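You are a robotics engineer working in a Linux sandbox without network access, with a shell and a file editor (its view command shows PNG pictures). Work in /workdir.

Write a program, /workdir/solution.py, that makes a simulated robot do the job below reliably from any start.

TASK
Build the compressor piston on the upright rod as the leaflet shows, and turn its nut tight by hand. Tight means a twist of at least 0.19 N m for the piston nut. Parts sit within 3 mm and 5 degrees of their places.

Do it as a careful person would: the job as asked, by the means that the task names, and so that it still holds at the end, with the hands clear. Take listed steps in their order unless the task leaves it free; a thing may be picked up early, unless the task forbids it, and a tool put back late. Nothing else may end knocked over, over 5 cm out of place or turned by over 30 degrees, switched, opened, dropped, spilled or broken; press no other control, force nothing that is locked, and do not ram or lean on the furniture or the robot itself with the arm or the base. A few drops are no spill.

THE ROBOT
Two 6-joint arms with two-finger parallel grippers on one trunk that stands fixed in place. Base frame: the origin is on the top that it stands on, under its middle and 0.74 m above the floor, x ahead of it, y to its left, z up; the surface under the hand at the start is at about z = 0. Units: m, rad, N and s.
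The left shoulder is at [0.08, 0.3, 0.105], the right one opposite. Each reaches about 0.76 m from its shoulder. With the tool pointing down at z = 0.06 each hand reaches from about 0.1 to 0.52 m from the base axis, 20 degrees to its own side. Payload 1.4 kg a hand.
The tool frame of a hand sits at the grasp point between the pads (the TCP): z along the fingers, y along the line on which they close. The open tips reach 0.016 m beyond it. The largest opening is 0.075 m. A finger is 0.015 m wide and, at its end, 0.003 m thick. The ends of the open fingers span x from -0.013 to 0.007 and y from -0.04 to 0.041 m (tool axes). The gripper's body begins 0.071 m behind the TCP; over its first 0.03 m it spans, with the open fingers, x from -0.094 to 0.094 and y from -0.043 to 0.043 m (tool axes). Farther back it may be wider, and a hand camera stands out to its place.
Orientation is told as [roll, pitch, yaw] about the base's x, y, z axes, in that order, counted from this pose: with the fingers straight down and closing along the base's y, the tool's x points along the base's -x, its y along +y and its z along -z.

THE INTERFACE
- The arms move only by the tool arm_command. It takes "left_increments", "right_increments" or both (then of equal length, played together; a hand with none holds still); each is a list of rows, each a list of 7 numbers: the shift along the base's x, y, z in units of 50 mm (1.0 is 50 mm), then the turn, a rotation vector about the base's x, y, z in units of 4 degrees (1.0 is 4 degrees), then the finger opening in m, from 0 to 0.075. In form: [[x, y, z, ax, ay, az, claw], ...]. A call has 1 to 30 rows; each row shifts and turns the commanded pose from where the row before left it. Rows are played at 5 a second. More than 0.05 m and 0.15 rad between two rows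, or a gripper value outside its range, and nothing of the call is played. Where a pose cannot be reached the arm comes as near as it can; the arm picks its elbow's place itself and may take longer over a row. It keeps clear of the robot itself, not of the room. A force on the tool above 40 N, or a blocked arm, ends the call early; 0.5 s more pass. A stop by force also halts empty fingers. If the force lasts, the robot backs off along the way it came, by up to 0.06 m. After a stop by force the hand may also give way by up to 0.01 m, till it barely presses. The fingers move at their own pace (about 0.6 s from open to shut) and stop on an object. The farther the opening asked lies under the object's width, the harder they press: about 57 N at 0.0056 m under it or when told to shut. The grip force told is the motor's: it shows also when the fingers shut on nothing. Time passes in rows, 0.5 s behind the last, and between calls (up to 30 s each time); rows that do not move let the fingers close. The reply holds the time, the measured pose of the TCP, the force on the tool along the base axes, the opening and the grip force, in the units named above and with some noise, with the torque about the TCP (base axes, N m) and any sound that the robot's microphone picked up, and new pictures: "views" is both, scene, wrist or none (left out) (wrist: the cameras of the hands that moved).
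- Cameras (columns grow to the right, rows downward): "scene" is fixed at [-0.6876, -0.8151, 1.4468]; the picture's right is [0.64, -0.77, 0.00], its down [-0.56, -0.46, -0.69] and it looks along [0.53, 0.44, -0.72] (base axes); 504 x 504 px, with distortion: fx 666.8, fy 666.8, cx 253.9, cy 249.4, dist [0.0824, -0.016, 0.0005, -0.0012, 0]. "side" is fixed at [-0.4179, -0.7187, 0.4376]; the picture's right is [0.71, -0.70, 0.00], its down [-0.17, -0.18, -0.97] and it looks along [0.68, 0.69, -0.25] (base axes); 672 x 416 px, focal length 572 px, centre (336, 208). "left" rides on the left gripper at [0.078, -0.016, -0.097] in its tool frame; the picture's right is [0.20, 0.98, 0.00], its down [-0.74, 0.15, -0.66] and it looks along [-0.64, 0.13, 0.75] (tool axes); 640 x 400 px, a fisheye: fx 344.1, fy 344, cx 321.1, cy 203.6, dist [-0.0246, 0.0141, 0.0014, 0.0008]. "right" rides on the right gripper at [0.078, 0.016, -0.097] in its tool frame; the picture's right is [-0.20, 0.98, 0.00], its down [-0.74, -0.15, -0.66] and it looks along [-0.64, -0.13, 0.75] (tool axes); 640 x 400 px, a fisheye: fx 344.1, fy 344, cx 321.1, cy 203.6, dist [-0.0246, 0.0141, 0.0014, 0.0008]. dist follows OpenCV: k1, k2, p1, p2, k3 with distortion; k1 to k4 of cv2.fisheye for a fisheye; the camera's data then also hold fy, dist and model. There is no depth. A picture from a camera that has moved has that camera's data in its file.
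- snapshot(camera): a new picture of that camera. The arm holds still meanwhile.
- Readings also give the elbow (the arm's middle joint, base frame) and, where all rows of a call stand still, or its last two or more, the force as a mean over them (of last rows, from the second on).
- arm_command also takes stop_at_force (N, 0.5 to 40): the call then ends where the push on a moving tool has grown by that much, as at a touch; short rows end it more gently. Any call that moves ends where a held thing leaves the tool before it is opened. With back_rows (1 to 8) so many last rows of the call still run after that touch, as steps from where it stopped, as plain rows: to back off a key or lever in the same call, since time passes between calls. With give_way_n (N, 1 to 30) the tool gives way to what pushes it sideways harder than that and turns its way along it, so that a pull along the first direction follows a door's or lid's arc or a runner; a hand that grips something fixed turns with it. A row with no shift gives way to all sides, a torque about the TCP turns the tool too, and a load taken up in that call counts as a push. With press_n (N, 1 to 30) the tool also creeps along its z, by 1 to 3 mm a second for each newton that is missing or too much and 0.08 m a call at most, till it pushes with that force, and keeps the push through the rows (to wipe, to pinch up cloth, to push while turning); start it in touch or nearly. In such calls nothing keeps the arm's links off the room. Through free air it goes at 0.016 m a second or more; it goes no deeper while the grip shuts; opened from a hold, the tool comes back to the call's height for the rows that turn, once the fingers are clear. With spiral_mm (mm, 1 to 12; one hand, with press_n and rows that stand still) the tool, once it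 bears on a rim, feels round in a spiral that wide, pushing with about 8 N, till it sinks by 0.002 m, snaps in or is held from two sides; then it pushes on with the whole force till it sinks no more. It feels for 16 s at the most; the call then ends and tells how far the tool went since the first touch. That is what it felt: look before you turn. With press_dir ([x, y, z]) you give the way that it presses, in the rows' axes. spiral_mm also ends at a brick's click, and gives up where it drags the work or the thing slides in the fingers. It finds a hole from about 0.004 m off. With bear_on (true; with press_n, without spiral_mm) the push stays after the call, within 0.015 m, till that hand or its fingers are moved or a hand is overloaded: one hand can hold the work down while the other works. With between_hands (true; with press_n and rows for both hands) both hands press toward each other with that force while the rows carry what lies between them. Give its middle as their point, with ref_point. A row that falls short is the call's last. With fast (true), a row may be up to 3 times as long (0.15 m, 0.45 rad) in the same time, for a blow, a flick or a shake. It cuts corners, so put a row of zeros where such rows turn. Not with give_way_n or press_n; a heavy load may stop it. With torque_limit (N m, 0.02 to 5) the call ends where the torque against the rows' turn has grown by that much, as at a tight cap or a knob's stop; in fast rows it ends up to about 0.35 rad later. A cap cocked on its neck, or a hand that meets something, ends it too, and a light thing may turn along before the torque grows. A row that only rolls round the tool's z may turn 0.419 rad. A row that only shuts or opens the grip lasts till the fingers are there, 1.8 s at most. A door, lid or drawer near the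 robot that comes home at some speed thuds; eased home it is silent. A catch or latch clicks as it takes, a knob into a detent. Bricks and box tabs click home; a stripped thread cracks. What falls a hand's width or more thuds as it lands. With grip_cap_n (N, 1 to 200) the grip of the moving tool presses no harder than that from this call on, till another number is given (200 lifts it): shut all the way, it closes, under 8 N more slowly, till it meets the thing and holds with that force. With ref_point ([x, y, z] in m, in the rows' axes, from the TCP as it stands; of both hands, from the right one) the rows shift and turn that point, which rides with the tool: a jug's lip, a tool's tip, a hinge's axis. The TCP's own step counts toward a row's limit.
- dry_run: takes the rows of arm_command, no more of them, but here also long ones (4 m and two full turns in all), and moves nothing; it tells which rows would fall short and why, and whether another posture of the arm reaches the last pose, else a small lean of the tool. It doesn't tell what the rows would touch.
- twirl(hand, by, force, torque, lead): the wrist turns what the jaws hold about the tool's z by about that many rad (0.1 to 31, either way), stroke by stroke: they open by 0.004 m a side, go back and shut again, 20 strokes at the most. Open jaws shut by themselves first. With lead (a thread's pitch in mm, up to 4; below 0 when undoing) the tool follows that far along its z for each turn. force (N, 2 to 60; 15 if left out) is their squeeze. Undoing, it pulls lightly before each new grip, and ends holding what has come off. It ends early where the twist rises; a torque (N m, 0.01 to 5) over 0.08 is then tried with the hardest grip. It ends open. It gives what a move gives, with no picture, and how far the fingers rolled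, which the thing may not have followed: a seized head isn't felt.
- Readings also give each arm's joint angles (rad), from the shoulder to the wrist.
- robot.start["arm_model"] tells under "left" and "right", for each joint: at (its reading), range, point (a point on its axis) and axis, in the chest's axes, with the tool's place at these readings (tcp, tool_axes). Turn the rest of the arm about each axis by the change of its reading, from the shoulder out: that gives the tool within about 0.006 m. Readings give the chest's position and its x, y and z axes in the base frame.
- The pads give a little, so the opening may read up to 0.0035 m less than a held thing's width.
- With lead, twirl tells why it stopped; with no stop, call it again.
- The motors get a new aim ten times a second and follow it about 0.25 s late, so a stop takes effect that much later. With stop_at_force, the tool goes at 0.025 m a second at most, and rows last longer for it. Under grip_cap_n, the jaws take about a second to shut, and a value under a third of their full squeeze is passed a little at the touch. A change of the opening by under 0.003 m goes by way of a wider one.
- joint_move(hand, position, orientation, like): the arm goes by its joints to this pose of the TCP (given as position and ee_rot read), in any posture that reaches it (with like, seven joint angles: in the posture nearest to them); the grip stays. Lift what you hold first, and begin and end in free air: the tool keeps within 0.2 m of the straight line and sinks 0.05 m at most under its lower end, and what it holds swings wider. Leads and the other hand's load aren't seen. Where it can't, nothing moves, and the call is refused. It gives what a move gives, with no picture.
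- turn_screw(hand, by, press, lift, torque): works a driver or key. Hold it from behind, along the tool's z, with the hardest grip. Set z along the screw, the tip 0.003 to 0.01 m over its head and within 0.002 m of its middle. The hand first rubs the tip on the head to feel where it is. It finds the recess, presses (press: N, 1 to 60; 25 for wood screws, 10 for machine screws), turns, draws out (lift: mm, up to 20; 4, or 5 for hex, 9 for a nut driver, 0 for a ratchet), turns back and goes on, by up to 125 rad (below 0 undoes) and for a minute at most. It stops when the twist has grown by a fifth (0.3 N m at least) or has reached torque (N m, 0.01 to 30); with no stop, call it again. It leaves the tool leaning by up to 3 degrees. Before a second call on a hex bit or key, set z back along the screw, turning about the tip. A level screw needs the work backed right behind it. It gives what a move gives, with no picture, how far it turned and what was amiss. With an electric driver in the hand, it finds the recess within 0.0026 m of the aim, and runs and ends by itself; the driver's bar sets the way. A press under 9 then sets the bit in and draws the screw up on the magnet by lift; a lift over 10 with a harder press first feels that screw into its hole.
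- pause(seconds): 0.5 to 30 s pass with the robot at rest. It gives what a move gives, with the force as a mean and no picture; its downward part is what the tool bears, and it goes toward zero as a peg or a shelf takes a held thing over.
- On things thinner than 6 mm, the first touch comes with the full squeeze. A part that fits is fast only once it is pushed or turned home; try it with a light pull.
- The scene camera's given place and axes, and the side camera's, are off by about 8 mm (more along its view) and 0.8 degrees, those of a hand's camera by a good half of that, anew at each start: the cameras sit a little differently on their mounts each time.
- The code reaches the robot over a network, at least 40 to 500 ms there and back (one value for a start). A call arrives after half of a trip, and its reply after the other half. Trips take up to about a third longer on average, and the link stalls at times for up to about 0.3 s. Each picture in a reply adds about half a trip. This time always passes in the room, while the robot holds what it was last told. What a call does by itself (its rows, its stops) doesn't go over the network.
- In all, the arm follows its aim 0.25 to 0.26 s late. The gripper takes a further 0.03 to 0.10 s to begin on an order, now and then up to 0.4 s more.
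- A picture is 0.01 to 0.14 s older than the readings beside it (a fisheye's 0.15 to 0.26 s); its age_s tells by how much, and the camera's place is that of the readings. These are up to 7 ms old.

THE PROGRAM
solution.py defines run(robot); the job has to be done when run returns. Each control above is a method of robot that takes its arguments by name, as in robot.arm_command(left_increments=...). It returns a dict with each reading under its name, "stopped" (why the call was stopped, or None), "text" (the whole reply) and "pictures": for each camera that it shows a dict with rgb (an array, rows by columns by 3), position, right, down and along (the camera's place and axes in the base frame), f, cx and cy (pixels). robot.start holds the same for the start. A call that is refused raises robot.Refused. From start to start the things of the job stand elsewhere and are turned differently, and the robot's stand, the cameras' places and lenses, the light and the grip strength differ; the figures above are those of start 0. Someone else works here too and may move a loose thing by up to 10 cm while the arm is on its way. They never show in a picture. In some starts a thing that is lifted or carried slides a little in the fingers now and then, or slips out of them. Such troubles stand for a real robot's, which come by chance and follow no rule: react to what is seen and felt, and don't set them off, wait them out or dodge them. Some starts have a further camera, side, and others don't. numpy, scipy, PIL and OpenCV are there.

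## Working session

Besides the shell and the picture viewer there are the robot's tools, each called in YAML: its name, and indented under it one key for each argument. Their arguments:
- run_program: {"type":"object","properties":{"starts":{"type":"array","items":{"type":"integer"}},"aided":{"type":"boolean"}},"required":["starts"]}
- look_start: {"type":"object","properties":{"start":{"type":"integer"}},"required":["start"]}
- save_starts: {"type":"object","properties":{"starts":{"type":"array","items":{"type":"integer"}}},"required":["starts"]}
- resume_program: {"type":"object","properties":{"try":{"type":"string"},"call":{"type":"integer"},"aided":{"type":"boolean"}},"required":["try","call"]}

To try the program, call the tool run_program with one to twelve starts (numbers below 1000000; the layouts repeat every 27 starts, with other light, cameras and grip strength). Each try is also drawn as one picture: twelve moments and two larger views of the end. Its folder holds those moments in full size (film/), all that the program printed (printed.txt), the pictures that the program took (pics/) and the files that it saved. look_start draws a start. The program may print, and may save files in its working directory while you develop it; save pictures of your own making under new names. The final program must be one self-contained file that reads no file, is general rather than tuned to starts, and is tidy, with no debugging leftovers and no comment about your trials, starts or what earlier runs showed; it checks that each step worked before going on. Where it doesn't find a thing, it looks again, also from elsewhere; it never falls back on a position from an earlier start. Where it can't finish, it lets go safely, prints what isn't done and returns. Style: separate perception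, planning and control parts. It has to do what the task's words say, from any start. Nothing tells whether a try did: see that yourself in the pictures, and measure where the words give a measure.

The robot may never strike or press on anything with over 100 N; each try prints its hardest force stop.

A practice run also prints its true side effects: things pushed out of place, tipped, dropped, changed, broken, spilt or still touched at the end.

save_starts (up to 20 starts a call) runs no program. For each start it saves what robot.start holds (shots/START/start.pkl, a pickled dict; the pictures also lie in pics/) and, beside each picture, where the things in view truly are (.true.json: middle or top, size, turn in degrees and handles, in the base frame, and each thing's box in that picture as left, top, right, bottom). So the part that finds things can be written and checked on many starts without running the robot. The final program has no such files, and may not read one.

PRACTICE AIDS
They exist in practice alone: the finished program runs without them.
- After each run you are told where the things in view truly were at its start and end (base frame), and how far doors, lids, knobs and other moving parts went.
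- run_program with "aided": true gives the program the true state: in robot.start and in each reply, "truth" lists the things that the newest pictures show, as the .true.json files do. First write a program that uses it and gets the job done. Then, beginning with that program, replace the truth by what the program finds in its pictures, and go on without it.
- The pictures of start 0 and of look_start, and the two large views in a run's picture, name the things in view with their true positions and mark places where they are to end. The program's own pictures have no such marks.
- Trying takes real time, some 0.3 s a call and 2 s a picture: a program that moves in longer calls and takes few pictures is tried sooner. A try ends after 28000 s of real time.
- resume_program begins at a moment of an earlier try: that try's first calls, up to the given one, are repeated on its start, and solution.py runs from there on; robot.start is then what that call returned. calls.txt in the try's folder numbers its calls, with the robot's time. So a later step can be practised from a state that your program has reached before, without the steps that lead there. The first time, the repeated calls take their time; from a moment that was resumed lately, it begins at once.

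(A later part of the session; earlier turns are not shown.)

```bash
cd /workdir; cat src/f_control.py
```

```text
# =============================================================================================
# Control
# =============================================================================================

class Trouble(Exception):
    """A step did not go as planned."""


class Link:
    """The connection to the robot, and its latest reply."""
    ROWS_A_CALL = 30

    def __init__(self, robot):
        self.robot, self.reply = robot, robot.start

    def play(self, rows, views="none", **options):
        """Plays each side's rows. Tells why they ended early, or None."""
        count = len(next(iter(rows.values())))
        for first in range(0, count, self.ROWS_A_CALL):
            last = first + self.ROWS_A_CALL
            increments = {f"{side}_increments": own[first:last] for side, own in rows.items()}
            try:
                self.reply = self.robot.arm_command(**increments, views=views if last >= count else "none", **options)
            except self.robot.Refused as refusal:
                return str(refusal)
            why = self.reply["stopped"] or next((line for line in self.reply["text"].splitlines() if "out of reach" in line), None)
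            if why:
                return why
        return None


class Hand:
    """One arm as the motors see it: its readings, the pose it was last told (its aim), and plain moves."""
    STRIDE, SWING, MOST_LAG = 0.04, 0.13, 0.025

    def __init__(self, link, side):
        start = link.reply
        self.link, self.side = link, side
        self.chain = Chain(start["arm_model"][side], pose(start["chest position"], np.transpose(start["chest axes"])))
        self.lens = Lens(start["pictures"][side])
        picture = start["pictures"][side]
        axes = Rotation.from_matrix(np.transpose([picture["right"], picture["down"], picture["along"]])).as_matrix()
        self.told_mount = inverse(self.read) @ pose(picture["position"], axes)
        self.aim, self.opening = self.read, OPEN

    def reading(self, name):
        return self.link.reply[f"{self.side}_{name}"]

    @property
    def read(self):
        return pose(self.reading("position"), Rotation.from_euler("xyz", self.reading("ee_rot")).as_matrix() @ FINGERS_DOWN)

    @property
    def joints(self):
        return self.chain.solve(self.read, np.array(self.reading("joint angles"))[self.chain.used])[0]

    def view(self):
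        return View(Station(self.side, self.joints), self.lens, self.link.reply["pictures"][self.side]["rgb"], self.reading("width"))

    def rows_needed(self, step, pace=1.0):
        return max(1, int(np.ceil(max(np.linalg.norm(step[:3]) / self.STRIDE, np.linalg.norm(step[3:]) / self.SWING) / pace)))

    def rows_to(self, goal, count):
        step = difference(goal, self.aim) / count
        self.aim = goal
        return [np.r_[step[:3] / 0.05, np.degrees(step[3:]) / 4, self.opening].tolist()] * count

    def play(self, goals, pace=1.0, rest=0, **options):
        """Moves the aim through poses, then rests for some rows. Tells why that ended early, or None."""
        rows = []
        for goal in goals:
            rows += self.rows_to(goal, self.rows_needed(difference(goal, self.aim), pace))
        why = self.link.play({self.side: rows + self.rows_to(self.aim, 1) * rest}, **options)
        if not why and np.linalg.norm((self.aim - self.read)[:3, 3]) > self.MOST_LAG:
            why = "something holds the hand back"
            self.link.play({self.side: self.rows_to(self.read, self.rows_needed(difference(self.read, self.aim)))})
        elif why:
            self.aim = self.read
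        return why

    def move(self, goals, **options):
        why = self.play(goals, **options)
        if why:
            raise Trouble(f"the {self.side} arm's move ended early: {why}")

    def shift(self, step, **options):
        self.move([nudged(self.aim, step)], **options)

    def follow(self, postures, pace):
        path = [self.joints]
        for q in postures:
            tools = self.chain.forward(np.linspace(path[-1], q, 21))[0]
            count = self.rows_needed(20 * np.abs(difference(tools[1:], tools[:-1])).max(0), pace)
            path += list(np.linspace(path[-1], q, count + 1)[1:])
        self.move(self.chain.forward(np.array(path[1:]))[0])

    def set_fingers(self, opening):
        self.opening = opening
        self.move([], rest=1)

    def check_width(self, width, tolerance=0.0035):
        if abs(self.reading("width") + 0.001 - width) > tolerance:
            raise Trouble(f"it is not gripped as it should be: the fingers are {self.reading('width') * 1000:.0f} mm apart")

    def take_picture(self):
        self.move([], rest=1, views="wrist")
        return self.view()


@dataclass
class Held:
    """A part in the fingers: the width at which they hold it, and its pose in the frame of that hand's camera."""
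    hand: Hand
    kind: Kind
    width: float
    seen_as: np.ndarray


class Worker:
    """Moves that draw on what is known: looking, travelling, and steering the hands to true poses."""

    def __init__(self, robot):
        self.link = Link(robot)
        self.hands = {side: Hand(self.link, side) for side in SIDES}
        self.world, self.held = None, None
        self.forget_looks()

    def arm(self, hand):
        return self.world.arms[hand.side]

    def tool(self, hand):
        return self.arm(hand).true_tool(hand.joints)

    @property
    def hold(self):
        return self.arm(self.held.hand).mount @ self.held.seen_as

    @property
    def held_pose(self):
        return self.tool(self.held.hand) @ self.hold

    def scene(self, hand, without=None):
        return Scene(self.world, hand.side, self.hands[other_side(hand.side)].joints, without)

    # ---- Looking ----

    def survey(self):
        """Sweeps both cameras over the table, finds the things and calibrates the arms."""
        views = {side: [hand.view()] for side, hand in self.hands.items()}
        for shape in SURVEY:
            goals = {hand: polar_pose(hand, side, *shape) for side, hand in self.hands.items()}
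            count = max(hand.rows_needed(difference(goal, hand.aim)) for hand, goal in goals.items())
            rows = {hand.side: hand.rows_to(goal, count) + hand.rows_to(goal, 1) for hand, goal in goals.items()}
            if self.link.play(rows, views="wrist"):
                for hand in self.hands.values():
                    hand.aim = hand.read
                continue
            for side, hand in self.hands.items():
                views[side].append(hand.view())
        self.world = World({side: ArmEstimate(hand.chain, fit_mount(views[side], hand.told_mount)) for side, hand in self.hands.items()})
        self.world.discover(views["left"] + views["right"])

    def look(self, hand):
        """Takes a picture and learns from it, also how the held part sits. Gives the view and the things found."""
        view, blockers = self.arm(hand).locate(hand.take_picture()), []
        if self.held and self.held.hand is hand:
            fit = fit_aloft(view, self.held.kind, view.camera @ self.held.seen_as, self.world.blockers(view))
            if fit:
                self.held.seen_as = inverse(view.camera) @ fit.pose
            blockers = [(self.held.kind.solids, view.camera @ self.held.seen_as)]
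        return view, self.world.take_in(view, blockers)

    def look_from_two_sides(self, hand, kind, expected):
        """The pose of a part at the rod, seen by the working hand's camera and by the other's, or None."""
        watcher = self.hands[other_side(hand.side)]
        why = self.link.play({each.side: each.rows_to(each.aim, 1) for each in (hand, watcher)}, views="wrist")
        if why:
            raise Trouble(f"the arms did not hold still: {why}")
        own, side = (self.arm(each).locate(each.view()) for each in (hand, watcher))
        fingers, tool = finger_balls(hand.reading("width"))[:, :3], self.tool(hand)
        in_front = (fingers[:, 1] * (inverse(tool) @ side.camera)[1, 3] > 0) & (fingers[:, 2] > -0.045)
        side.clear[side.region(apply(tool, fingers[in_front]))] = 0.0
        found = self.world.triangulate([own, side], kind, expected)
        if self.held and found is not None:
            self.held.seen_as = inverse(own.camera) @ found
        return found

    def look_at(self, spot):
        """Looks at a spot from a new place, with either hand. Gives the view, or None, and the things found."""
        for side, posture in plan_looks(self.world, spot, self.eyes):
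            hand = self.hands[side]
            try:
                self.take_turn(hand)
                self.travel(hand, posture, OPEN)
                view, found = self.look(hand)
            except Trouble:
                continue
            self.eyes.append(view.camera[:3, 3])
            return view, found
        return None, []

    def search(self, is_found, rank):
        """Looks at spot after spot, and now and then at a likely one again, till something is found or all are seen.

        A part that lies oddly has to show in a second view.
        """
        if is_found():
            return True
        spots, fewest = self.world.search_spots(), self.visits.min()
        ranks, stray, refuted = np.array([rank(spot) for spot in spots]), None, []
        while stray or (self.visits.min() == fewest and not is_found()):
            best = np.argmin(ranks + (self.visits - fewest) ** 2)
            view, found = self.look_at(stray.middle if stray else spots[best])
            self.visits += [(i == best and not stray) or bool(view and self.world.shows(view, spot)) for i, spot in enumerate(spots)]
            if stray and stray not in found:
                self.world.forget(stray)
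                refuted.append(stray)
            stray = view and len(refuted) < 12 and self.world.sight_stray(view, refuted)
        return bool(is_found())

    def forget_looks(self):
        self.eyes, self.visits = [], np.zeros(len(SEARCH_GRID) + 1, int)

    # ---- Moving ----

    def take_hold(self, hand, kind, width, T):
        """Notes that a hand has shut on a part at this pose. From now on, the part may come to lie anywhere."""
        tool = self.tool(hand)
        self.held = Held(hand, kind, width, inverse(tool @ self.arm(hand).mount) @ kind.way_up(T, -tool[:3, 2]))
        self.forget_looks()

    def check_grip(self):
        self.held.hand.check_width(self.held.width)

    def travel(self, hand, goal, opening=None):
        """Goes to a posture along a clear route, with the held part or else with the fingers at an opening."""
        width, load = (opening, None) if opening else (self.held.width, load_balls(self.held.kind, self.hold))
        for margin, pace in ((0.014, 1.0), (0.006, 0.3)):
            route = plan_route(self.scene(hand), hand.joints, goal, width, load, margin)
            if route:
                hand.opening = opening or hand.opening
                return hand.follow(route, pace)
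        raise Trouble(f"there is no clear way for the {hand.side} arm")

    def posture_for(self, hand, tool, near=None):
        q, room = self.arm(hand).solve(tool, near)
        if room < 0.0:
            raise Trouble(f"the {hand.side} arm can't reach the pose that is needed")
        return q

    def reading_for(self, hand, tool):
        return hand.chain.forward(self.posture_for(hand, tool, hand.joints))[0]

    def park(self, hand):
        parked = parked_posture(self.world, hand.side)
        if np.abs(hand.joints - parked).max() > 0.08:
            self.travel(hand, parked, OPEN)

    def take_turn(self, hand):
        self.park(self.hands[other_side(hand.side)])

    def steer(self, hand, tool, gain=1.0):
        """Shifts the aim by what lies between the tool and a true pose, sideways only by a share. Gives the error left."""
        goal = self.reading_for(hand, tool)
        hand.shift(difference(goal, hand.read) * [gain, gain, 1.0, gain, gain, gain], pace=0.6)
        return difference(hand.read, goal)

    def settle(self, hand, tool, tolerance=0.001):
        for gain in (1.0, 0.7, 0.6, 0.5, 0.5):
            error = self.steer(hand, tool, gain)
            if np.abs(error[:3]).max() < tolerance and np.abs(error[3:]).max() < 0.015:
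                break

    def glide(self, hand, tools, **options):
        """Moves the aim by the steps between true poses, so that a push that is on stays on."""
        readings, q = [], hand.joints
        for tool in tools:
            q = self.posture_for(hand, tool, q)
            readings.append(hand.chain.forward(q)[0])
        lead = difference(hand.aim, readings[0])
        return hand.play([nudged(reading, lead) for reading in readings[1:]], **options)


class Builder(Worker):
    """The job: fetches each part in the leaflet's order, puts it on the rod, and runs the nut down."""
    TRIES, MOST_STROKES = 14, 60
    TWIST_STOP, TWIST_TIGHT = 0.3, 0.36

    def __init__(self, robot):
        super().__init__(robot)
        self.tried_grips = []

    def build(self):
        self.survey()
        self.search(lambda: self.world.fixture and not self.world.missing(), self.world.least_seen)
        if not self.search(lambda: self.world.fixture, self.world.least_seen):
            raise Trouble("the rod was not found")
        self.assemble()

    def assemble(self):
        for kind in self.world.needed:
            self.install(kind)

    def install(self, kind):
        """Mounts the next part, with new tries after a trouble."""
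        world = self.world
        for attempt in range(self.TRIES):
            try:
                if attempt:
                    self.empty_hands()
                    self.search(lambda: not world.missing(), world.from_last_loss)
                if self.search(lambda: world.loose(kind), world.least_seen):
                    return self.mount(kind)
            except Trouble as trouble:
                print(f"{kind.name}: {trouble}")
            else:
                raise Trouble(f"the {kind.name} was not found")
        raise Trouble(f"the {kind.name} could not be mounted")

    def mount(self, kind):
        seated = [part for part in self.world.loose(kind) if self.world.is_seated(kind, part.pose)]
        if seated:
            self.world.add_to_stack(seated[0])
        else:
            self.fetch(kind)
            self.put_on()
        if kind is NUT:
            self.screw_down()

    def empty_hands(self):
        if self.held:
            self.world.last_loss = self.held.kind.middle(self.held_pose)
            may_hold_rod = self.world.is_over_stack(self.world.last_loss)
            if self.held.hand.reading("width") > (self.held.width - 0.005 if may_hold_rod else 0.005):
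                self.set_down()
            self.held = None
        for hand in self.hands.values():
            if hand.opening == 0.0:
                self.let_go(hand, OPEN)

    def withdraw(self):
        """Lets go safely and takes both hands clear of the work."""
        for step in (self.empty_hands, *[lambda hand=hand: self.park(hand) for hand in self.hands.values()]):
            try:
                step()
            except Trouble as trouble:
                print(trouble)

    # ---- Taking a part ----

    def fetch(self, kind):
        """Ends holding a part of this kind in a way that lets it go onto the rod."""
        grips = plan_grips(self.world, kind, self.tried_grips)
        if not grips:
            self.world.forget(self.world.loose(kind)[-1])
            raise Trouble("there is no way to take it as it seems to lie")
        lay_flat = grips[0].part.lies_flat
        self.tried_grips.append(grips[0])
        self.pick(grips[0])
        if needs_handover(kind, self.hold):
            self.hand_over()
        elif not lay_flat:
            raise Trouble("it has to be laid flat first")
        if plan_mounting(self.scene(self.held.hand), kind, self.hold)[1] == -np.inf:
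            raise Trouble("it has to be taken in another way")

    def pick(self, grip):
        hand, part = self.hands[grip.side], grip.part
        self.take_turn(hand)
        self.travel(hand, self.posture_for(hand, backed_off(grip.pose)), grip.opening)
        self.sight_part(hand, grip)
        self.steer(hand, backed_off(grip.pose, 0.012, 0.0))
        self.steer(hand, backed_off(grip.pose, 0.005, 0.0), 0.7)
        self.sight_part(hand, grip)
        self.settle(hand, grip.pose)
        hand.set_fingers(0.0)
        self.world.forget(part)
        try:
            hand.check_width(grip.width)
        except Trouble:
            self.let_go(hand, grip.opening)
            raise
        self.take_hold(hand, part.kind, grip.width, part.pose)
        hand.shift(np.r_[RAISE * UP, 0, 0, 0], pace=0.4)
        self.look(hand)
        self.check_grip()

    def sight_part(self, hand, grip):
        view, found = self.look(hand)
        if grip.part not in found and not self.world.is_hidden(view, grip.part):
            self.world.forget(grip.part)
            raise Trouble("it is no longer where it was")
        if self.scene(hand, grip.part).rate(grip.pose[None, None], grip.opening)[1][0] == -np.inf:
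            raise Trouble("there is no room for the fingers after all")

    def hand_over(self):
        """Turns a carrier over by passing it to the other hand, which takes it by its hub."""
        giver, kind = self.held.hand, self.held.kind
        taker = self.hands[other_side(giver.side)]
        plan = plan_handover(self.world, giver.side, kind, self.held.width, self.hold)
        if plan is None:
            raise Trouble("it can't be turned over")
        posture, local = plan
        self.travel(giver, posture)
        self.look(giver)
        self.check_grip()
        self.travel(taker, self.posture_for(taker, drawn_back(self.held_pose @ local, 0.06)), opening_for(kind.grip_width))
        try:
            self.receive(taker, local)
        finally:
            empty = giver if self.held.hand is taker else taker
            empty.set_fingers(OPEN)
            empty.move([drawn_back(empty.aim, 0.05)], pace=0.5)
        self.take_turn(taker)
        self.look(taker)
        self.check_grip()

    def receive(self, hand, local):
        """Steers a hand by its own camera onto the part that the other one holds out, and shuts it."""
        kind, offered = self.held.kind, self.held_pose
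        for distance, doubt in ((0.03, 0.006), (0.012, 0.003), (0.0, 0.002)):
            fit = fit_aloft(self.arm(hand).locate(hand.take_picture()), kind, offered, (), doubt)
            if not fit or fit.support < 0.65:
                raise Trouble("the other hand does not see it")
            offered = fit.pose
            self.settle(hand, drawn_back(offered @ local, distance), 0.001 + 0.1 * distance)
        hand.set_fingers(0.0)
        hand.check_width(kind.grip_width)
        self.take_hold(hand, kind, kind.grip_width, offered)

    def set_down(self):
        """Puts the held part on a free spot of the table."""
        hand, kind, width = self.held.hand, self.held.kind, self.held.width
        if self.world.is_over_stack(kind.middle(self.held_pose)):
            if hand.play([shifted(hand.aim, max(0.0, ROD_TOP + HOVER - self.held_pose[2, 3]) * UP)], pace=0.4):
                return self.let_go(hand, OPEN)
        self.take_turn(hand)
        plan = plan_set_down(self.scene(hand), kind, width, self.hold)
        if plan is None:
            raise Trouble("there is no free spot for it")
        spot, yaw = plan
        self.travel(hand, self.posture_for(hand, carrying(resting_frame(kind, width, self.hold), spot + RAISE * UP, yaw)))
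        self.look(hand)
        resting = resting_frame(kind, width, self.hold)
        for height in (0.012, 0.003, -0.003):
            self.steer(hand, carrying(resting, spot + height * UP, yaw))
        self.world.parts.append(Thing.on_table(kind, self.tool(hand) @ resting))
        self.let_go(hand, opening_for(width))
        self.look(hand)

    # ---- Putting a part on the rod ----

    def over_rod(self, height, yaw):
        return carrying(self.hold, self.world.fixture.place + height * UP, yaw)

    def carry_over(self, yaw):
        """Brings the held part over the rod, and the other hand's camera to its side."""
        hand, watcher = self.held.hand, self.hands[other_side(self.held.hand.side)]
        postures = [self.posture_for(hand, self.over_rod(z, yaw)) for z in (ROD_TOP + HOVER, self.world.seat_of(self.held.kind))]
        self.travel(hand, postures[0])
        self.check_grip()
        for watching in plan_watch(self.world, watcher.side, postures):
            try:
                return self.travel(watcher, watching, OPEN)
            except Trouble:
                continue

    def locate_held(self):
        self.check_grip()
        return self.look_from_two_sides(self.held.hand, self.held.kind, self.held_pose)

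    def line_up(self, yaw):
        """Brings the held part from above to just over the place where it has to find its way."""
        hand, mouth = self.held.hand, self.world.mouth_of(self.held.kind)
        if self.held_pose[2, 3] > mouth + 0.03:
            self.steer(hand, self.over_rod(ROD_TOP + 0.01, yaw))
        self.steer(hand, self.over_rod(mouth + 0.011, yaw))
        self.locate_held()
        for height, gain in ((0.006, 1.0), (0.004, 0.6), (0.003, 0.5), (0.003, 0.5), (0.003, 0.5)):
            error = self.steer(hand, self.over_rod(mouth + height, yaw), gain)
            if height < 0.005 and np.linalg.norm(error[:2]) < 0.0008 and np.abs(error[3:]).max() < 0.012:
                break

    def rub(self, radius):
        """Takes the held part to the rod's axis and once round it, with the push that is on."""
        hand = self.held.hand
        centre = shifted(hand.aim, 0.7 * (self.world.fixture.place - self.held_pose[:3, 3]) * [1, 1, 0])
        hand.move([centre, *shifted(centre, circle(radius, 0.0, 10)[0]), centre])

    def slide_down(self, yaw):
        """Lowers the held part with a light push, rubbing it round where it sticks. Tells whether it reached its seat."""
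        hand, kind = self.held.hand, self.held.kind
        seat, narrows = self.world.seat_of(kind), min(self.world.mouth_of(kind), SHOULDER)
        radii = [0.002, 0.003, 0.004, 0.0055]
        told = height = self.held_pose[2, 3]
        while height > seat + 0.0015:
            target = max(seat - 0.006, height - (0.008 if height > narrows - 0.003 else 0.018))
            why = self.glide(hand, [self.over_rod(told, yaw), self.over_rod(target, yaw)], pace=0.2)
            if why:
                raise Trouble(f"the way down ended early: {why}")
            told, before, height = target, height, self.held_pose[2, 3]
            if height > max(before - 0.002, seat + 0.0015):
                if height < seat + 0.003 or not radii:
                    break
                self.rub(radii.pop(0))
                height = self.held_pose[2, 3]
        self.check_grip()
        return height < seat + 0.003

    def put_on(self):
        hand, kind = self.held.hand, self.held.kind
        yaw = plan_mounting(self.scene(hand), kind, self.hold)[0]
        self.carry_over(yaw)
        for _ in range(4):
            self.line_up(yaw)
            if self.slide_down(yaw) or self.world.is_seated(kind, self.locate_held()):
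                break
            print(f"{kind.name}: it did not go home, so it is lifted and lined up anew")
            self.steer(hand, self.over_rod(self.world.mouth_of(kind) + 0.02, yaw))
        else:
            raise Trouble("it does not go onto the rod")
        seated = self.world.on_axis(kind, self.world.seat_of(kind), spin_of(self.held_pose))
        self.let_go(hand, OPEN)
        if not self.world.is_seated(kind, self.look_from_two_sides(hand, kind, seated.pose)):
            self.world.last_loss = seated.place
            raise Trouble("it does not sit in its place")
        self.world.add_to_stack(seated)

    def let_go(self, hand, opening):
        self.held = None
        hand.set_fingers(opening)
        hand.play([backed_off(hand.aim, 0.02), backed_off(hand.aim, 0.05)], pace=0.5)

    # ---- Turning the nut ----

    def screw_down(self):
        """Runs the nut down its thread stroke by stroke, and turns it tight."""
        world = self.world
        strokes = plan_strokes(world, world.nut)
        if strokes is None:
            raise Trouble("neither arm can turn the nut")
        hand = self.hands[strokes.side]
        self.take_turn(hand)
        tool = strokes.pose(world.nut.place, strokes.start_for(spin_of(world.nut.pose)))
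        self.travel(hand, self.posture_for(hand, backed_off(tool, 0.03)), NUT_OPENING)
        self.sight_nut(hand)
        self.steer(hand, shifted(tool, 0.012 * UP))
        limit, stopped = self.TWIST_STOP, False
        for count in range(self.MOST_STROKES):
            if stopped or count % 3 == 0:
                self.sight_nut(hand)
            yaw = self.grip_nut(hand, strokes)
            if stopped and world.nut.place[2] < world.stack_top + 0.0012:
                if self.tighten(hand, strokes, yaw):
                    break
            else:
                limit = min(limit + 0.1 * stopped, 2 * self.TWIST_STOP)
                stopped = self.turn_nut(hand, strokes, yaw, strokes.last, torque_limit=limit)
            hand.set_fingers(NUT_OPENING)
            self.swing(hand, strokes, yaw_of(self.tool(hand)), strokes.start_for(spin_of(world.nut.pose)))
        else:
            raise Trouble("it does not come tight")
        self.let_go(hand, NUT_OPENING)
        self.sight_nut(hand)
        if world.nut.place[2] > world.stack_top + 0.0015:
            raise Trouble("it does not sit on the end plate")

    def sight_nut(self, hand):
        self.look(hand)
        if not self.world.nut:
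            raise Trouble("it is no longer on the rod")

    def swing(self, hand, strokes, start, end, sink=0.0, **options):
        """Swings the hand round the rod from one yaw to another. Tells why that ended early, or None."""
        end = start + wrapped(end - start)
        shares = np.linspace(0.0, 1.0, 2 + int(abs(end - start) / 0.12))
        return self.glide(hand, strokes.pose(self.world.nut.place - np.outer(sink * shares, UP), start + (end - start) * shares), **options)

    def grip_nut(self, hand, strokes):
        """Shuts the jaws on two flats of the nut. Gives the hand's yaw."""
        yaw = strokes.start_for(spin_of(self.world.nut.pose))
        self.settle(hand, strokes.pose(self.world.nut.place, yaw), 0.0015)
        hand.set_fingers(0.0)
        hand.check_width(NUT.grip_width, 0.002)
        return yaw

    def turn_nut(self, hand, strokes, start, end, **options):
        """Turns the gripped nut and follows it down the thread. Tells whether the twist stopped that."""
        world = self.world
        why = self.swing(hand, strokes, start, end, PITCH * (start - end) / (2 * np.pi), **options)
        yaw = start + wrapped(yaw_of(self.tool(hand)) - start)
        world.move_nut(max(world.stack_top, world.nut.place[2] - PITCH * (start - yaw) / (2 * np.pi)), yaw)
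        if why and "torque" not in why:
            raise Trouble(f"the stroke ended early: {why}")
        return bool(why)

    def twist(self, hand):
        """The torque about the rod with which the nut resists the hand."""
        arm = self.tool(hand)[:3, 3] - self.world.nut.place
        return hand.reading("wrist_torque")[2] + np.cross(arm, hand.reading("force"))[2]

    def tighten(self, hand, strokes, yaw):
        """Turns on in small steps till the nut bears the full twist. Tells whether it did."""
        hand.move([], rest=3)
        idle, twists = max(0.0, self.twist(hand)), [0.0, 0.0]
        while yaw > strokes.last and min(twists[-2:]) < self.TWIST_TIGHT:
            step = 0.012 + max(0.0, self.TWIST_TIGHT - twists[-1]) / 7
            self.turn_nut(hand, strokes, yaw, yaw - step, rest=3)
            yaw, twists = yaw - step, twists + [self.twist(hand) - idle]
            if hand.reading("width") > NUT.grip_width + 0.0005:
                return max(twists) > 0.75 * self.TWIST_TIGHT
        return min(twists[-2:]) >= self.TWIST_TIGHT


def run(robot):
    builder = Builder(robot)
    try:
        builder.build()
    except Exception as trouble:
        left = builder.world.needed if builder.world else LEAFLET_ORDER
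        print(f"Not done, as {trouble}. Still to be mounted or tightened: {', '.join(kind.name for kind in left)}")
    if builder.world:
        builder.withdraw()
```

```bash
cd /workdir; cat src/a_geometry.py src/b_shapes.py
```

```text
"""Builds the compressor piston on its upright rod and turns the nut tight by hand.

The file has five parts: geometry, perception (what a picture shows), estimation (where things
and hands truly are), planning (grips and paths) and control (moves and the job itself).
Lengths are in m, angles in rad, poses are 4 x 4 matrices in the base frame.
"""
from dataclasses import dataclass, replace

import cv2
import numpy as np
from scipy.sparse.csgraph import dijkstra
from scipy.spatial.transform import Rotation

# =============================================================================================
# Geometry
# =============================================================================================

UP = np.array([0.0, 0.0, 1.0])
FINGERS_DOWN = np.diag([-1.0, 1.0, -1.0])
SIDES = {"left": 1.0, "right": -1.0}


def rotation(vector):
    """Rotation matrices of rotation vectors, for any leading shape."""
    vector = np.asarray(vector, float)
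    return Rotation.from_rotvec(vector.reshape(-1, 3)).as_matrix().reshape(vector.shape + (3,))


def rotation_vector(matrix):
    return Rotation.from_matrix(matrix.reshape(-1, 3, 3)).as_rotvec().reshape(matrix.shape[:-1])


def pose(position=(0.0, 0.0, 0.0), axes=np.eye(3)):
    position, axes = np.asarray(position, float), np.asarray(axes, float)
    out = np.zeros(np.broadcast_shapes(position.shape[:-1], axes.shape[:-2]) + (4, 4))
    out[..., :3, :3], out[..., :3, 3], out[..., 3, 3] = axes, position, 1.0
    return out


def inverse(T):
    return np.linalg.inv(T)


def apply(T, points):
    """Points (n x 3) of a frame, told in the frame in which its pose is given."""
    return np.asarray(points, float) @ np.swapaxes(T[..., :3, :3], -1, -2) + T[..., None, :3, 3]


def nudged(T, step):
    """The pose shifted by step[:3] and turned about its own origin by step[3:]."""
    step = np.asarray(step, float)
    return pose(T[..., :3, 3] + step[..., :3], rotation(step[..., 3:]) @ T[..., :3, :3])


def shifted(T, shift):
    return pose(T[..., :3, 3] + shift, T[..., :3, :3])


def difference(T, start):
    """The step that nudges start into T."""
    turn = T[..., :3, :3] @ np.swapaxes(start[..., :3, :3], -1, -2)
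    return np.concatenate([T[..., :3, 3] - start[..., :3, 3], rotation_vector(turn)], -1)


def heading(yaw):
    return np.stack([np.cos(yaw), np.sin(yaw), 0.0 * yaw], -1)


def attitude(yaw, lean):
    """Tool axes with a level closing line, the fingers leaning from straight down toward yaw."""
    return rotation(np.multiply.outer(yaw, UP)) @ rotation(np.multiply.outer(lean, [0, -1, 0])) @ FINGERS_DOWN


def yaw_of(tool):
    return np.arctan2(-tool[..., 0, 1], tool[..., 1, 1])


def spin_of(T):
    return np.arctan2(T[1, 0], T[0, 0])


def wrapped(angle, period=2 * np.pi):
    return (angle + period / 2) % period - period / 2


def tilt_of(T):
    return np.arccos(np.clip(T[..., 2, 2], -1.0, 1.0))


def tipped(tilt, toward):
    """Axes whose z leans from the vertical by an angle toward a heading."""
    return rotation(np.asarray(tilt)[..., None] * heading(toward + np.pi / 2))


def combinations(*values):
    """One flat array for each list of values; together they run through all combinations."""
    return [grid.ravel() for grid in np.meshgrid(*values)]


class Chain:
    """Kinematics of one arm. All methods take stacks of postures or poses."""

    def __init__(self, model, chest):
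        self.used = [i for i, axis in enumerate(model["axis"]) if np.any(axis)]
        self.home = np.array(model["at"])[self.used]
        self.limits = np.array(model["range"])[self.used]
        self.points = apply(chest, np.array(model["point"])[self.used])
        axes = np.array(model["axis"])[self.used] @ chest[:3, :3].T
        self.axes = axes / np.linalg.norm(axes, axis=1, keepdims=True)
        self.tool = chest @ pose(model["tcp"], Rotation.from_matrix(np.transpose(model["tool_axes"])).as_matrix())
        self.base = self.points[0] * [1, 1, 0]

    def forward(self, q):
        """The tool's pose, and a point on each joint's axis with that axis."""
        turns = rotation((q - self.home)[..., None] * self.axes)
        links = pose(self.points - np.einsum("...ij,...j->...i", turns, self.points), turns)
        T, points, axes = np.eye(4), [], []
        for i in range(6):
            T = T @ links[..., i, :, :]
            points.append(T[..., :3, :3] @ self.points[i] + T[..., :3, 3])
            axes.append(T[..., :3, :3] @ self.axes[i])
        return T @ self.tool, np.stack(points, -2), np.stack(axes, -2)

    @staticmethod
    def jacobian(points, axes, at):
        return np.swapaxes(np.concatenate([np.cross(axes, at[..., None, :] - points), axes], -1), -1, -2)

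    def solve(self, T, q=None):
        """Joint angles for poses, and how far these stay inside their limits (negative: no way)."""
        if q is None:
            q = np.tile(self.home, T.shape[:-2] + (1,))
            q[..., 0] += self.axes[0, 2] * self.bearing(T[..., :3, 3] - 0.08 * T[..., :3, 2])
        q = np.broadcast_to(q, T.shape[:-2] + (6,)).copy()
        for _ in range(30):
            now, points, axes = self.forward(q)
            error = difference(T, now)
            missed = np.abs(error).max(-1) > 2e-5
            if not missed.any():
                break
            J = self.jacobian(points, axes, now[..., :3, 3])
            Jt = np.swapaxes(J, -1, -2)
            step = np.linalg.solve(Jt @ J + 2e-5 * np.eye(6), Jt @ error[..., None])[..., 0]
            q += step / np.maximum(1.0, np.abs(step).max(-1, keepdims=True) / 0.35)
        return q, np.where(missed, -1.0, self.room(q))

    def room(self, q):
        return np.minimum(q - self.limits[:, 0], self.limits[:, 1] - q).min(-1)

    def bearing(self, point):
        return np.arctan2(point[..., 1] - self.base[1], point[..., 0] - self.base[0])

    def radius(self, point):
        return np.hypot(point[..., 0] - self.base[0], point[..., 1] - self.base[1])


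# ---- Shapes of the things, each in its own frame: z up its axis, the origin on its underside ----

SKIN = 0.0004


def sight_span(points, sight, low, high):
    """The stretch (as fractions) of each line of sight that lies between two heights."""
    rise = np.where(np.abs(sight[:, 2]) < 1e-9, 1e-9, sight[:, 2])
    a, b = (low + SKIN - points[:, 2]) / rise, (high - SKIN - points[:, 2]) / rise
    return np.maximum(np.minimum(a, b), 0.0), np.minimum(np.maximum(a, b), 1.0)


def circle(radius, height, count):
    around = heading(np.arange(count) * 2 * np.pi / count)
    return radius * around + height * UP, np.cross(UP, around)


def segment(a, b, spacing):
    length = np.linalg.norm(b - a)
    count = max(1, int(round(length / spacing)))
    return a + np.outer((np.arange(count) + 0.5) / count, b - a), np.tile((b - a) / length, (count, 1))


@dataclass
class Tube:
    """An upright cylinder with an optional bore. Rims and mouths tell at which end its wall and its bore show an edge."""
    radius: float
    low: float
    high: float
    bore: float = 0.0
    rims: tuple = (True, True)
    mouths: tuple = (True, True)
    bevel: float = 0.0003
    at: tuple = (0.0, 0.0, 0.0)

    def hides(self, points, eye):
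        sight, flat = eye - points, (points - self.at)[:, :2]
        first, last = sight_span(points, sight, self.low, self.high)
        nearest = -(flat * sight[:, :2]).sum(1) / ((sight[:, :2] ** 2).sum(1) + 1e-12)
        spans = np.stack([first, last, np.clip(nearest, first, last)])
        off_axis = np.linalg.norm(flat + spans[..., None] * sight[:, :2], axis=-1)
        return (last > first) & (off_axis[2] < self.radius - SKIN) & (off_axis[:2].max(0) > self.bore + SKIN)

    def edges(self, eye, spacing):
        found = []
        for height, rim, mouth in zip((self.low + self.bevel, self.high - self.bevel), self.rims, self.mouths):
            radii = [self.radius - self.bevel] * rim + [self.bore + self.bevel] * (mouth and self.bore > 0)
            found += [circle(radius, height, max(10, int(2 * np.pi * radius / spacing))) for radius in radii]
        dx, dy, _ = eye - self.at
        if np.hypot(dx, dy) > self.radius and self.high - self.low > 0.002:
            for sign in (1, -1):
                foot = self.radius * heading(np.arctan2(dy, dx) + sign * np.arccos(self.radius / np.hypot(dx, dy)))
                found.append(segment(foot + self.low * UP, foot + self.high * UP, spacing))
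        return [(points + self.at, along) for points, along in found]


@dataclass
class Prism:
    """An upright convex prism, its corners counter-clockwise."""
    corners: np.ndarray
    low: float
    high: float

    def hides(self, points, eye):
        sight = eye - points
        first, last = sight_span(points, sight, self.low, self.high)
        for a, b in zip(self.corners, np.roll(self.corners, -1, 0)):
            out = np.cross(b - a, UP) / np.linalg.norm(b - a)
            rate = sight @ out
            cut = -((points - a) @ out + SKIN) / np.where(np.abs(rate) < 1e-12, 1e-12, rate)
            first, last = np.where(rate < 0, np.maximum(first, cut), first), np.where(rate < 0, last, np.minimum(last, cut))
        return last > first

    def edges(self, eye, spacing):
        low, high = self.corners + self.low * UP, self.corners + self.high * UP
        pairs = [*zip(low, np.roll(low, 1, 0)), *zip(high, np.roll(high, 1, 0)), *zip(low, high)]
        return [segment(a, b, spacing) for a, b in pairs]


def rectangle(half_x, half_y):
    return np.array([[1, 1, 0], [-1, 1, 0], [-1, -1, 0], [1, -1, 0]]) * [half_x, half_y, 0]


def hidden_by(solids, points, eye):
    return np.any([solid.hides(points, eye) for solid in solids], 0)


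def lifted(solids, height):
    return [replace(solid, low=solid.low + height, high=solid.high + height) for solid in solids]


@dataclass(eq=False)
class Kind:
    """A sort of part. Its colour is told against the table's, as log(red / green, green / blue, green)."""
    name: str
    form: str
    solids: list
    colour: tuple
    height: float
    grip_width: float
    grip_height: float

    @property
    def radius(self):
        return 0.014 if self.form == "nut" else self.solids[0].radius

    @property
    def is_carrier(self):
        return self.grip_width < self.radius * 1.7 and self.form == "disc"

    @property
    def rims(self):
        """Points on the circles that bound the part."""
        tubes = self.solids if self.is_carrier else [Tube(self.radius, 0.0, self.height)]
        return np.vstack([circle(tube.radius, height, 12)[0] for tube in tubes for height in (tube.low, tube.high)])

    def middle(self, T):
        return T[..., :3, 3] + self.height / 2 * T[..., :3, 2]

    @property
    def flip(self):
        return pose(self.height * UP, np.diag([1.0, -1.0, -1.0]))

    def way_up(self, T, up=UP):
        """The same pose; for a part with two like faces, told with the upper one as its top."""
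        return T if self.is_carrier or T[:3, 2] @ up >= 0.0 else T @ self.flip


def carrier(name, colour, flange, height):
    solids = [Tube(0.025, 0.0, flange, 0.020, mouths=(False, True)), Tube(0.020, 0.0, height, 0.0071, rims=(False, True))]
    return Kind(name, "disc", solids, colour, height, 0.040, max(flange + 0.0015, height - 0.010))


def ring(name, colour, height):
    return Kind(name, "ring", [Tube(0.026, 0.0, height, 0.0203)], colour, height, 0.052, max(0.0012, height - 0.010))


TALL = carrier("tall carrier", (0.89, 0.30, -0.60), 0.006, 0.020)
SHORT = carrier("short carrier", (0.17, 0.25, 0.42), 0.005, 0.0133)
RIDER = ring("rider band", (0.24, 0.44, 0.20), 0.014)
SEAL = ring("sealing ring", (0.14, 0.20, -0.45), 0.008)
BREAKER = ring("breaker ring", (0.33, 0.76, 0.18), 0.008)
END_PLATE = Kind("end plate", "disc", [Tube(0.025, 0.0, 0.009, 0.0071)], (0.18, 0.23, -0.30), 0.009, 0.050, 0.0012)
NUT = Kind("piston nut", "nut",
           [Prism(0.0136 * heading(np.arange(6) * np.pi / 3), 0.0004, 0.0126),
            Tube(0.0072, 0.0121, 0.013, rims=(False, True)), Tube(0.0072, 0.0, 0.0009, rims=(True, False))],
           (0.17, 0.23, 0.16), 0.013, 0.024, 0.003)
LEAFLET_ORDER = [TALL, RIDER, SHORT, SEAL, SHORT, SEAL, SHORT, BREAKER, TALL, RIDER, END_PLATE, NUT]
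KINDS = [TALL, SHORT, RIDER, SEAL, BREAKER, END_PLATE, NUT]
STEEL, PAPER = SHORT.colour, (0.19, 0.32, 0.55)

PLATE, BLOCK = (0.050, 0.060, 0.012), (0.023, 0.025, 0.039)
COLLAR_TOP, SHOULDER, THREAD_TOP, ROD_TOP, PITCH = 0.066, 0.1525, 0.1655, 0.1725, 0.00175
ROD = [Tube(0.00675, COLLAR_TOP, SHOULDER, rims=(False, False)), Tube(0.0053, SHOULDER, ROD_TOP, rims=(False, False))]
FIXTURE = [Prism(rectangle(*PLATE[:2]), 0.0, PLATE[2]), Prism(rectangle(*BLOCK[:2]), PLATE[2], BLOCK[2]),
           Tube(0.0106, BLOCK[2], 0.060, rims=(True, False)), Tube(0.0156, 0.060, COLLAR_TOP), *ROD,
           *[Tube(0.005, 0.012, 0.0125, rims=(False, True), bevel=0.0, at=at) for at in rectangle(0.040, 0.050)]]

LEAFLET_FROM, LEAFLET_HEIGHT, LEAFLET_SLOPE = 0.49, 0.27, 0.35


def leaflet_foot(points):
    """The leaflet leans back from the robot: takes points down to the table along that slope."""
    return points - np.minimum(points[..., 2:], LEAFLET_HEIGHT) * [LEAFLET_SLOPE, 0.0, 1.0]


# The outline of each finger as the left hand's camera sees it, in the tool frame with y counted
# from the finger's pad. The right hand is the mirror image.
FINGER_OUTLINES = {
    1: 1e-3 * np.array([[5.2, 24.3, -66.4], [4.8, 24.7, -56.3], [6.3, 23.0, -48.6], [6.4, 7.3, -12.2],
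                        [6.1, 2.3, 15.7], [4.8, -0.1, 15.3], [-7.9, 0.3, 14.8], [-48.0, 0.3, -42.0]]),
    -1: 1e-3 * np.array([[-43.9, -0.7, -35.4], [-8.3, 0.2, 14.8], [4.8, -0.1, 15.2], [5.2, -2.5, 16.2],
                         [5.2, -7.4, -11.9], [5.2, -24.7, -54.3], [5.5, -24.5, -62.5], [-19.8, -23.3, -63.4]])}
TIP, FAR_TIP = np.array([0.0053, 0.0, 0.0157]), np.array([-0.008, 0.0, 0.0157])
PAD, OPEN = np.array([-0.0015, 0.0, 0.0095]), 0.075


def finger_outlines(side, opening):
    return [(points + [0, sign * opening / 2, 0]) * [1, SIDES[side], 1] for sign, points in FINGER_OUTLINES.items()]
```

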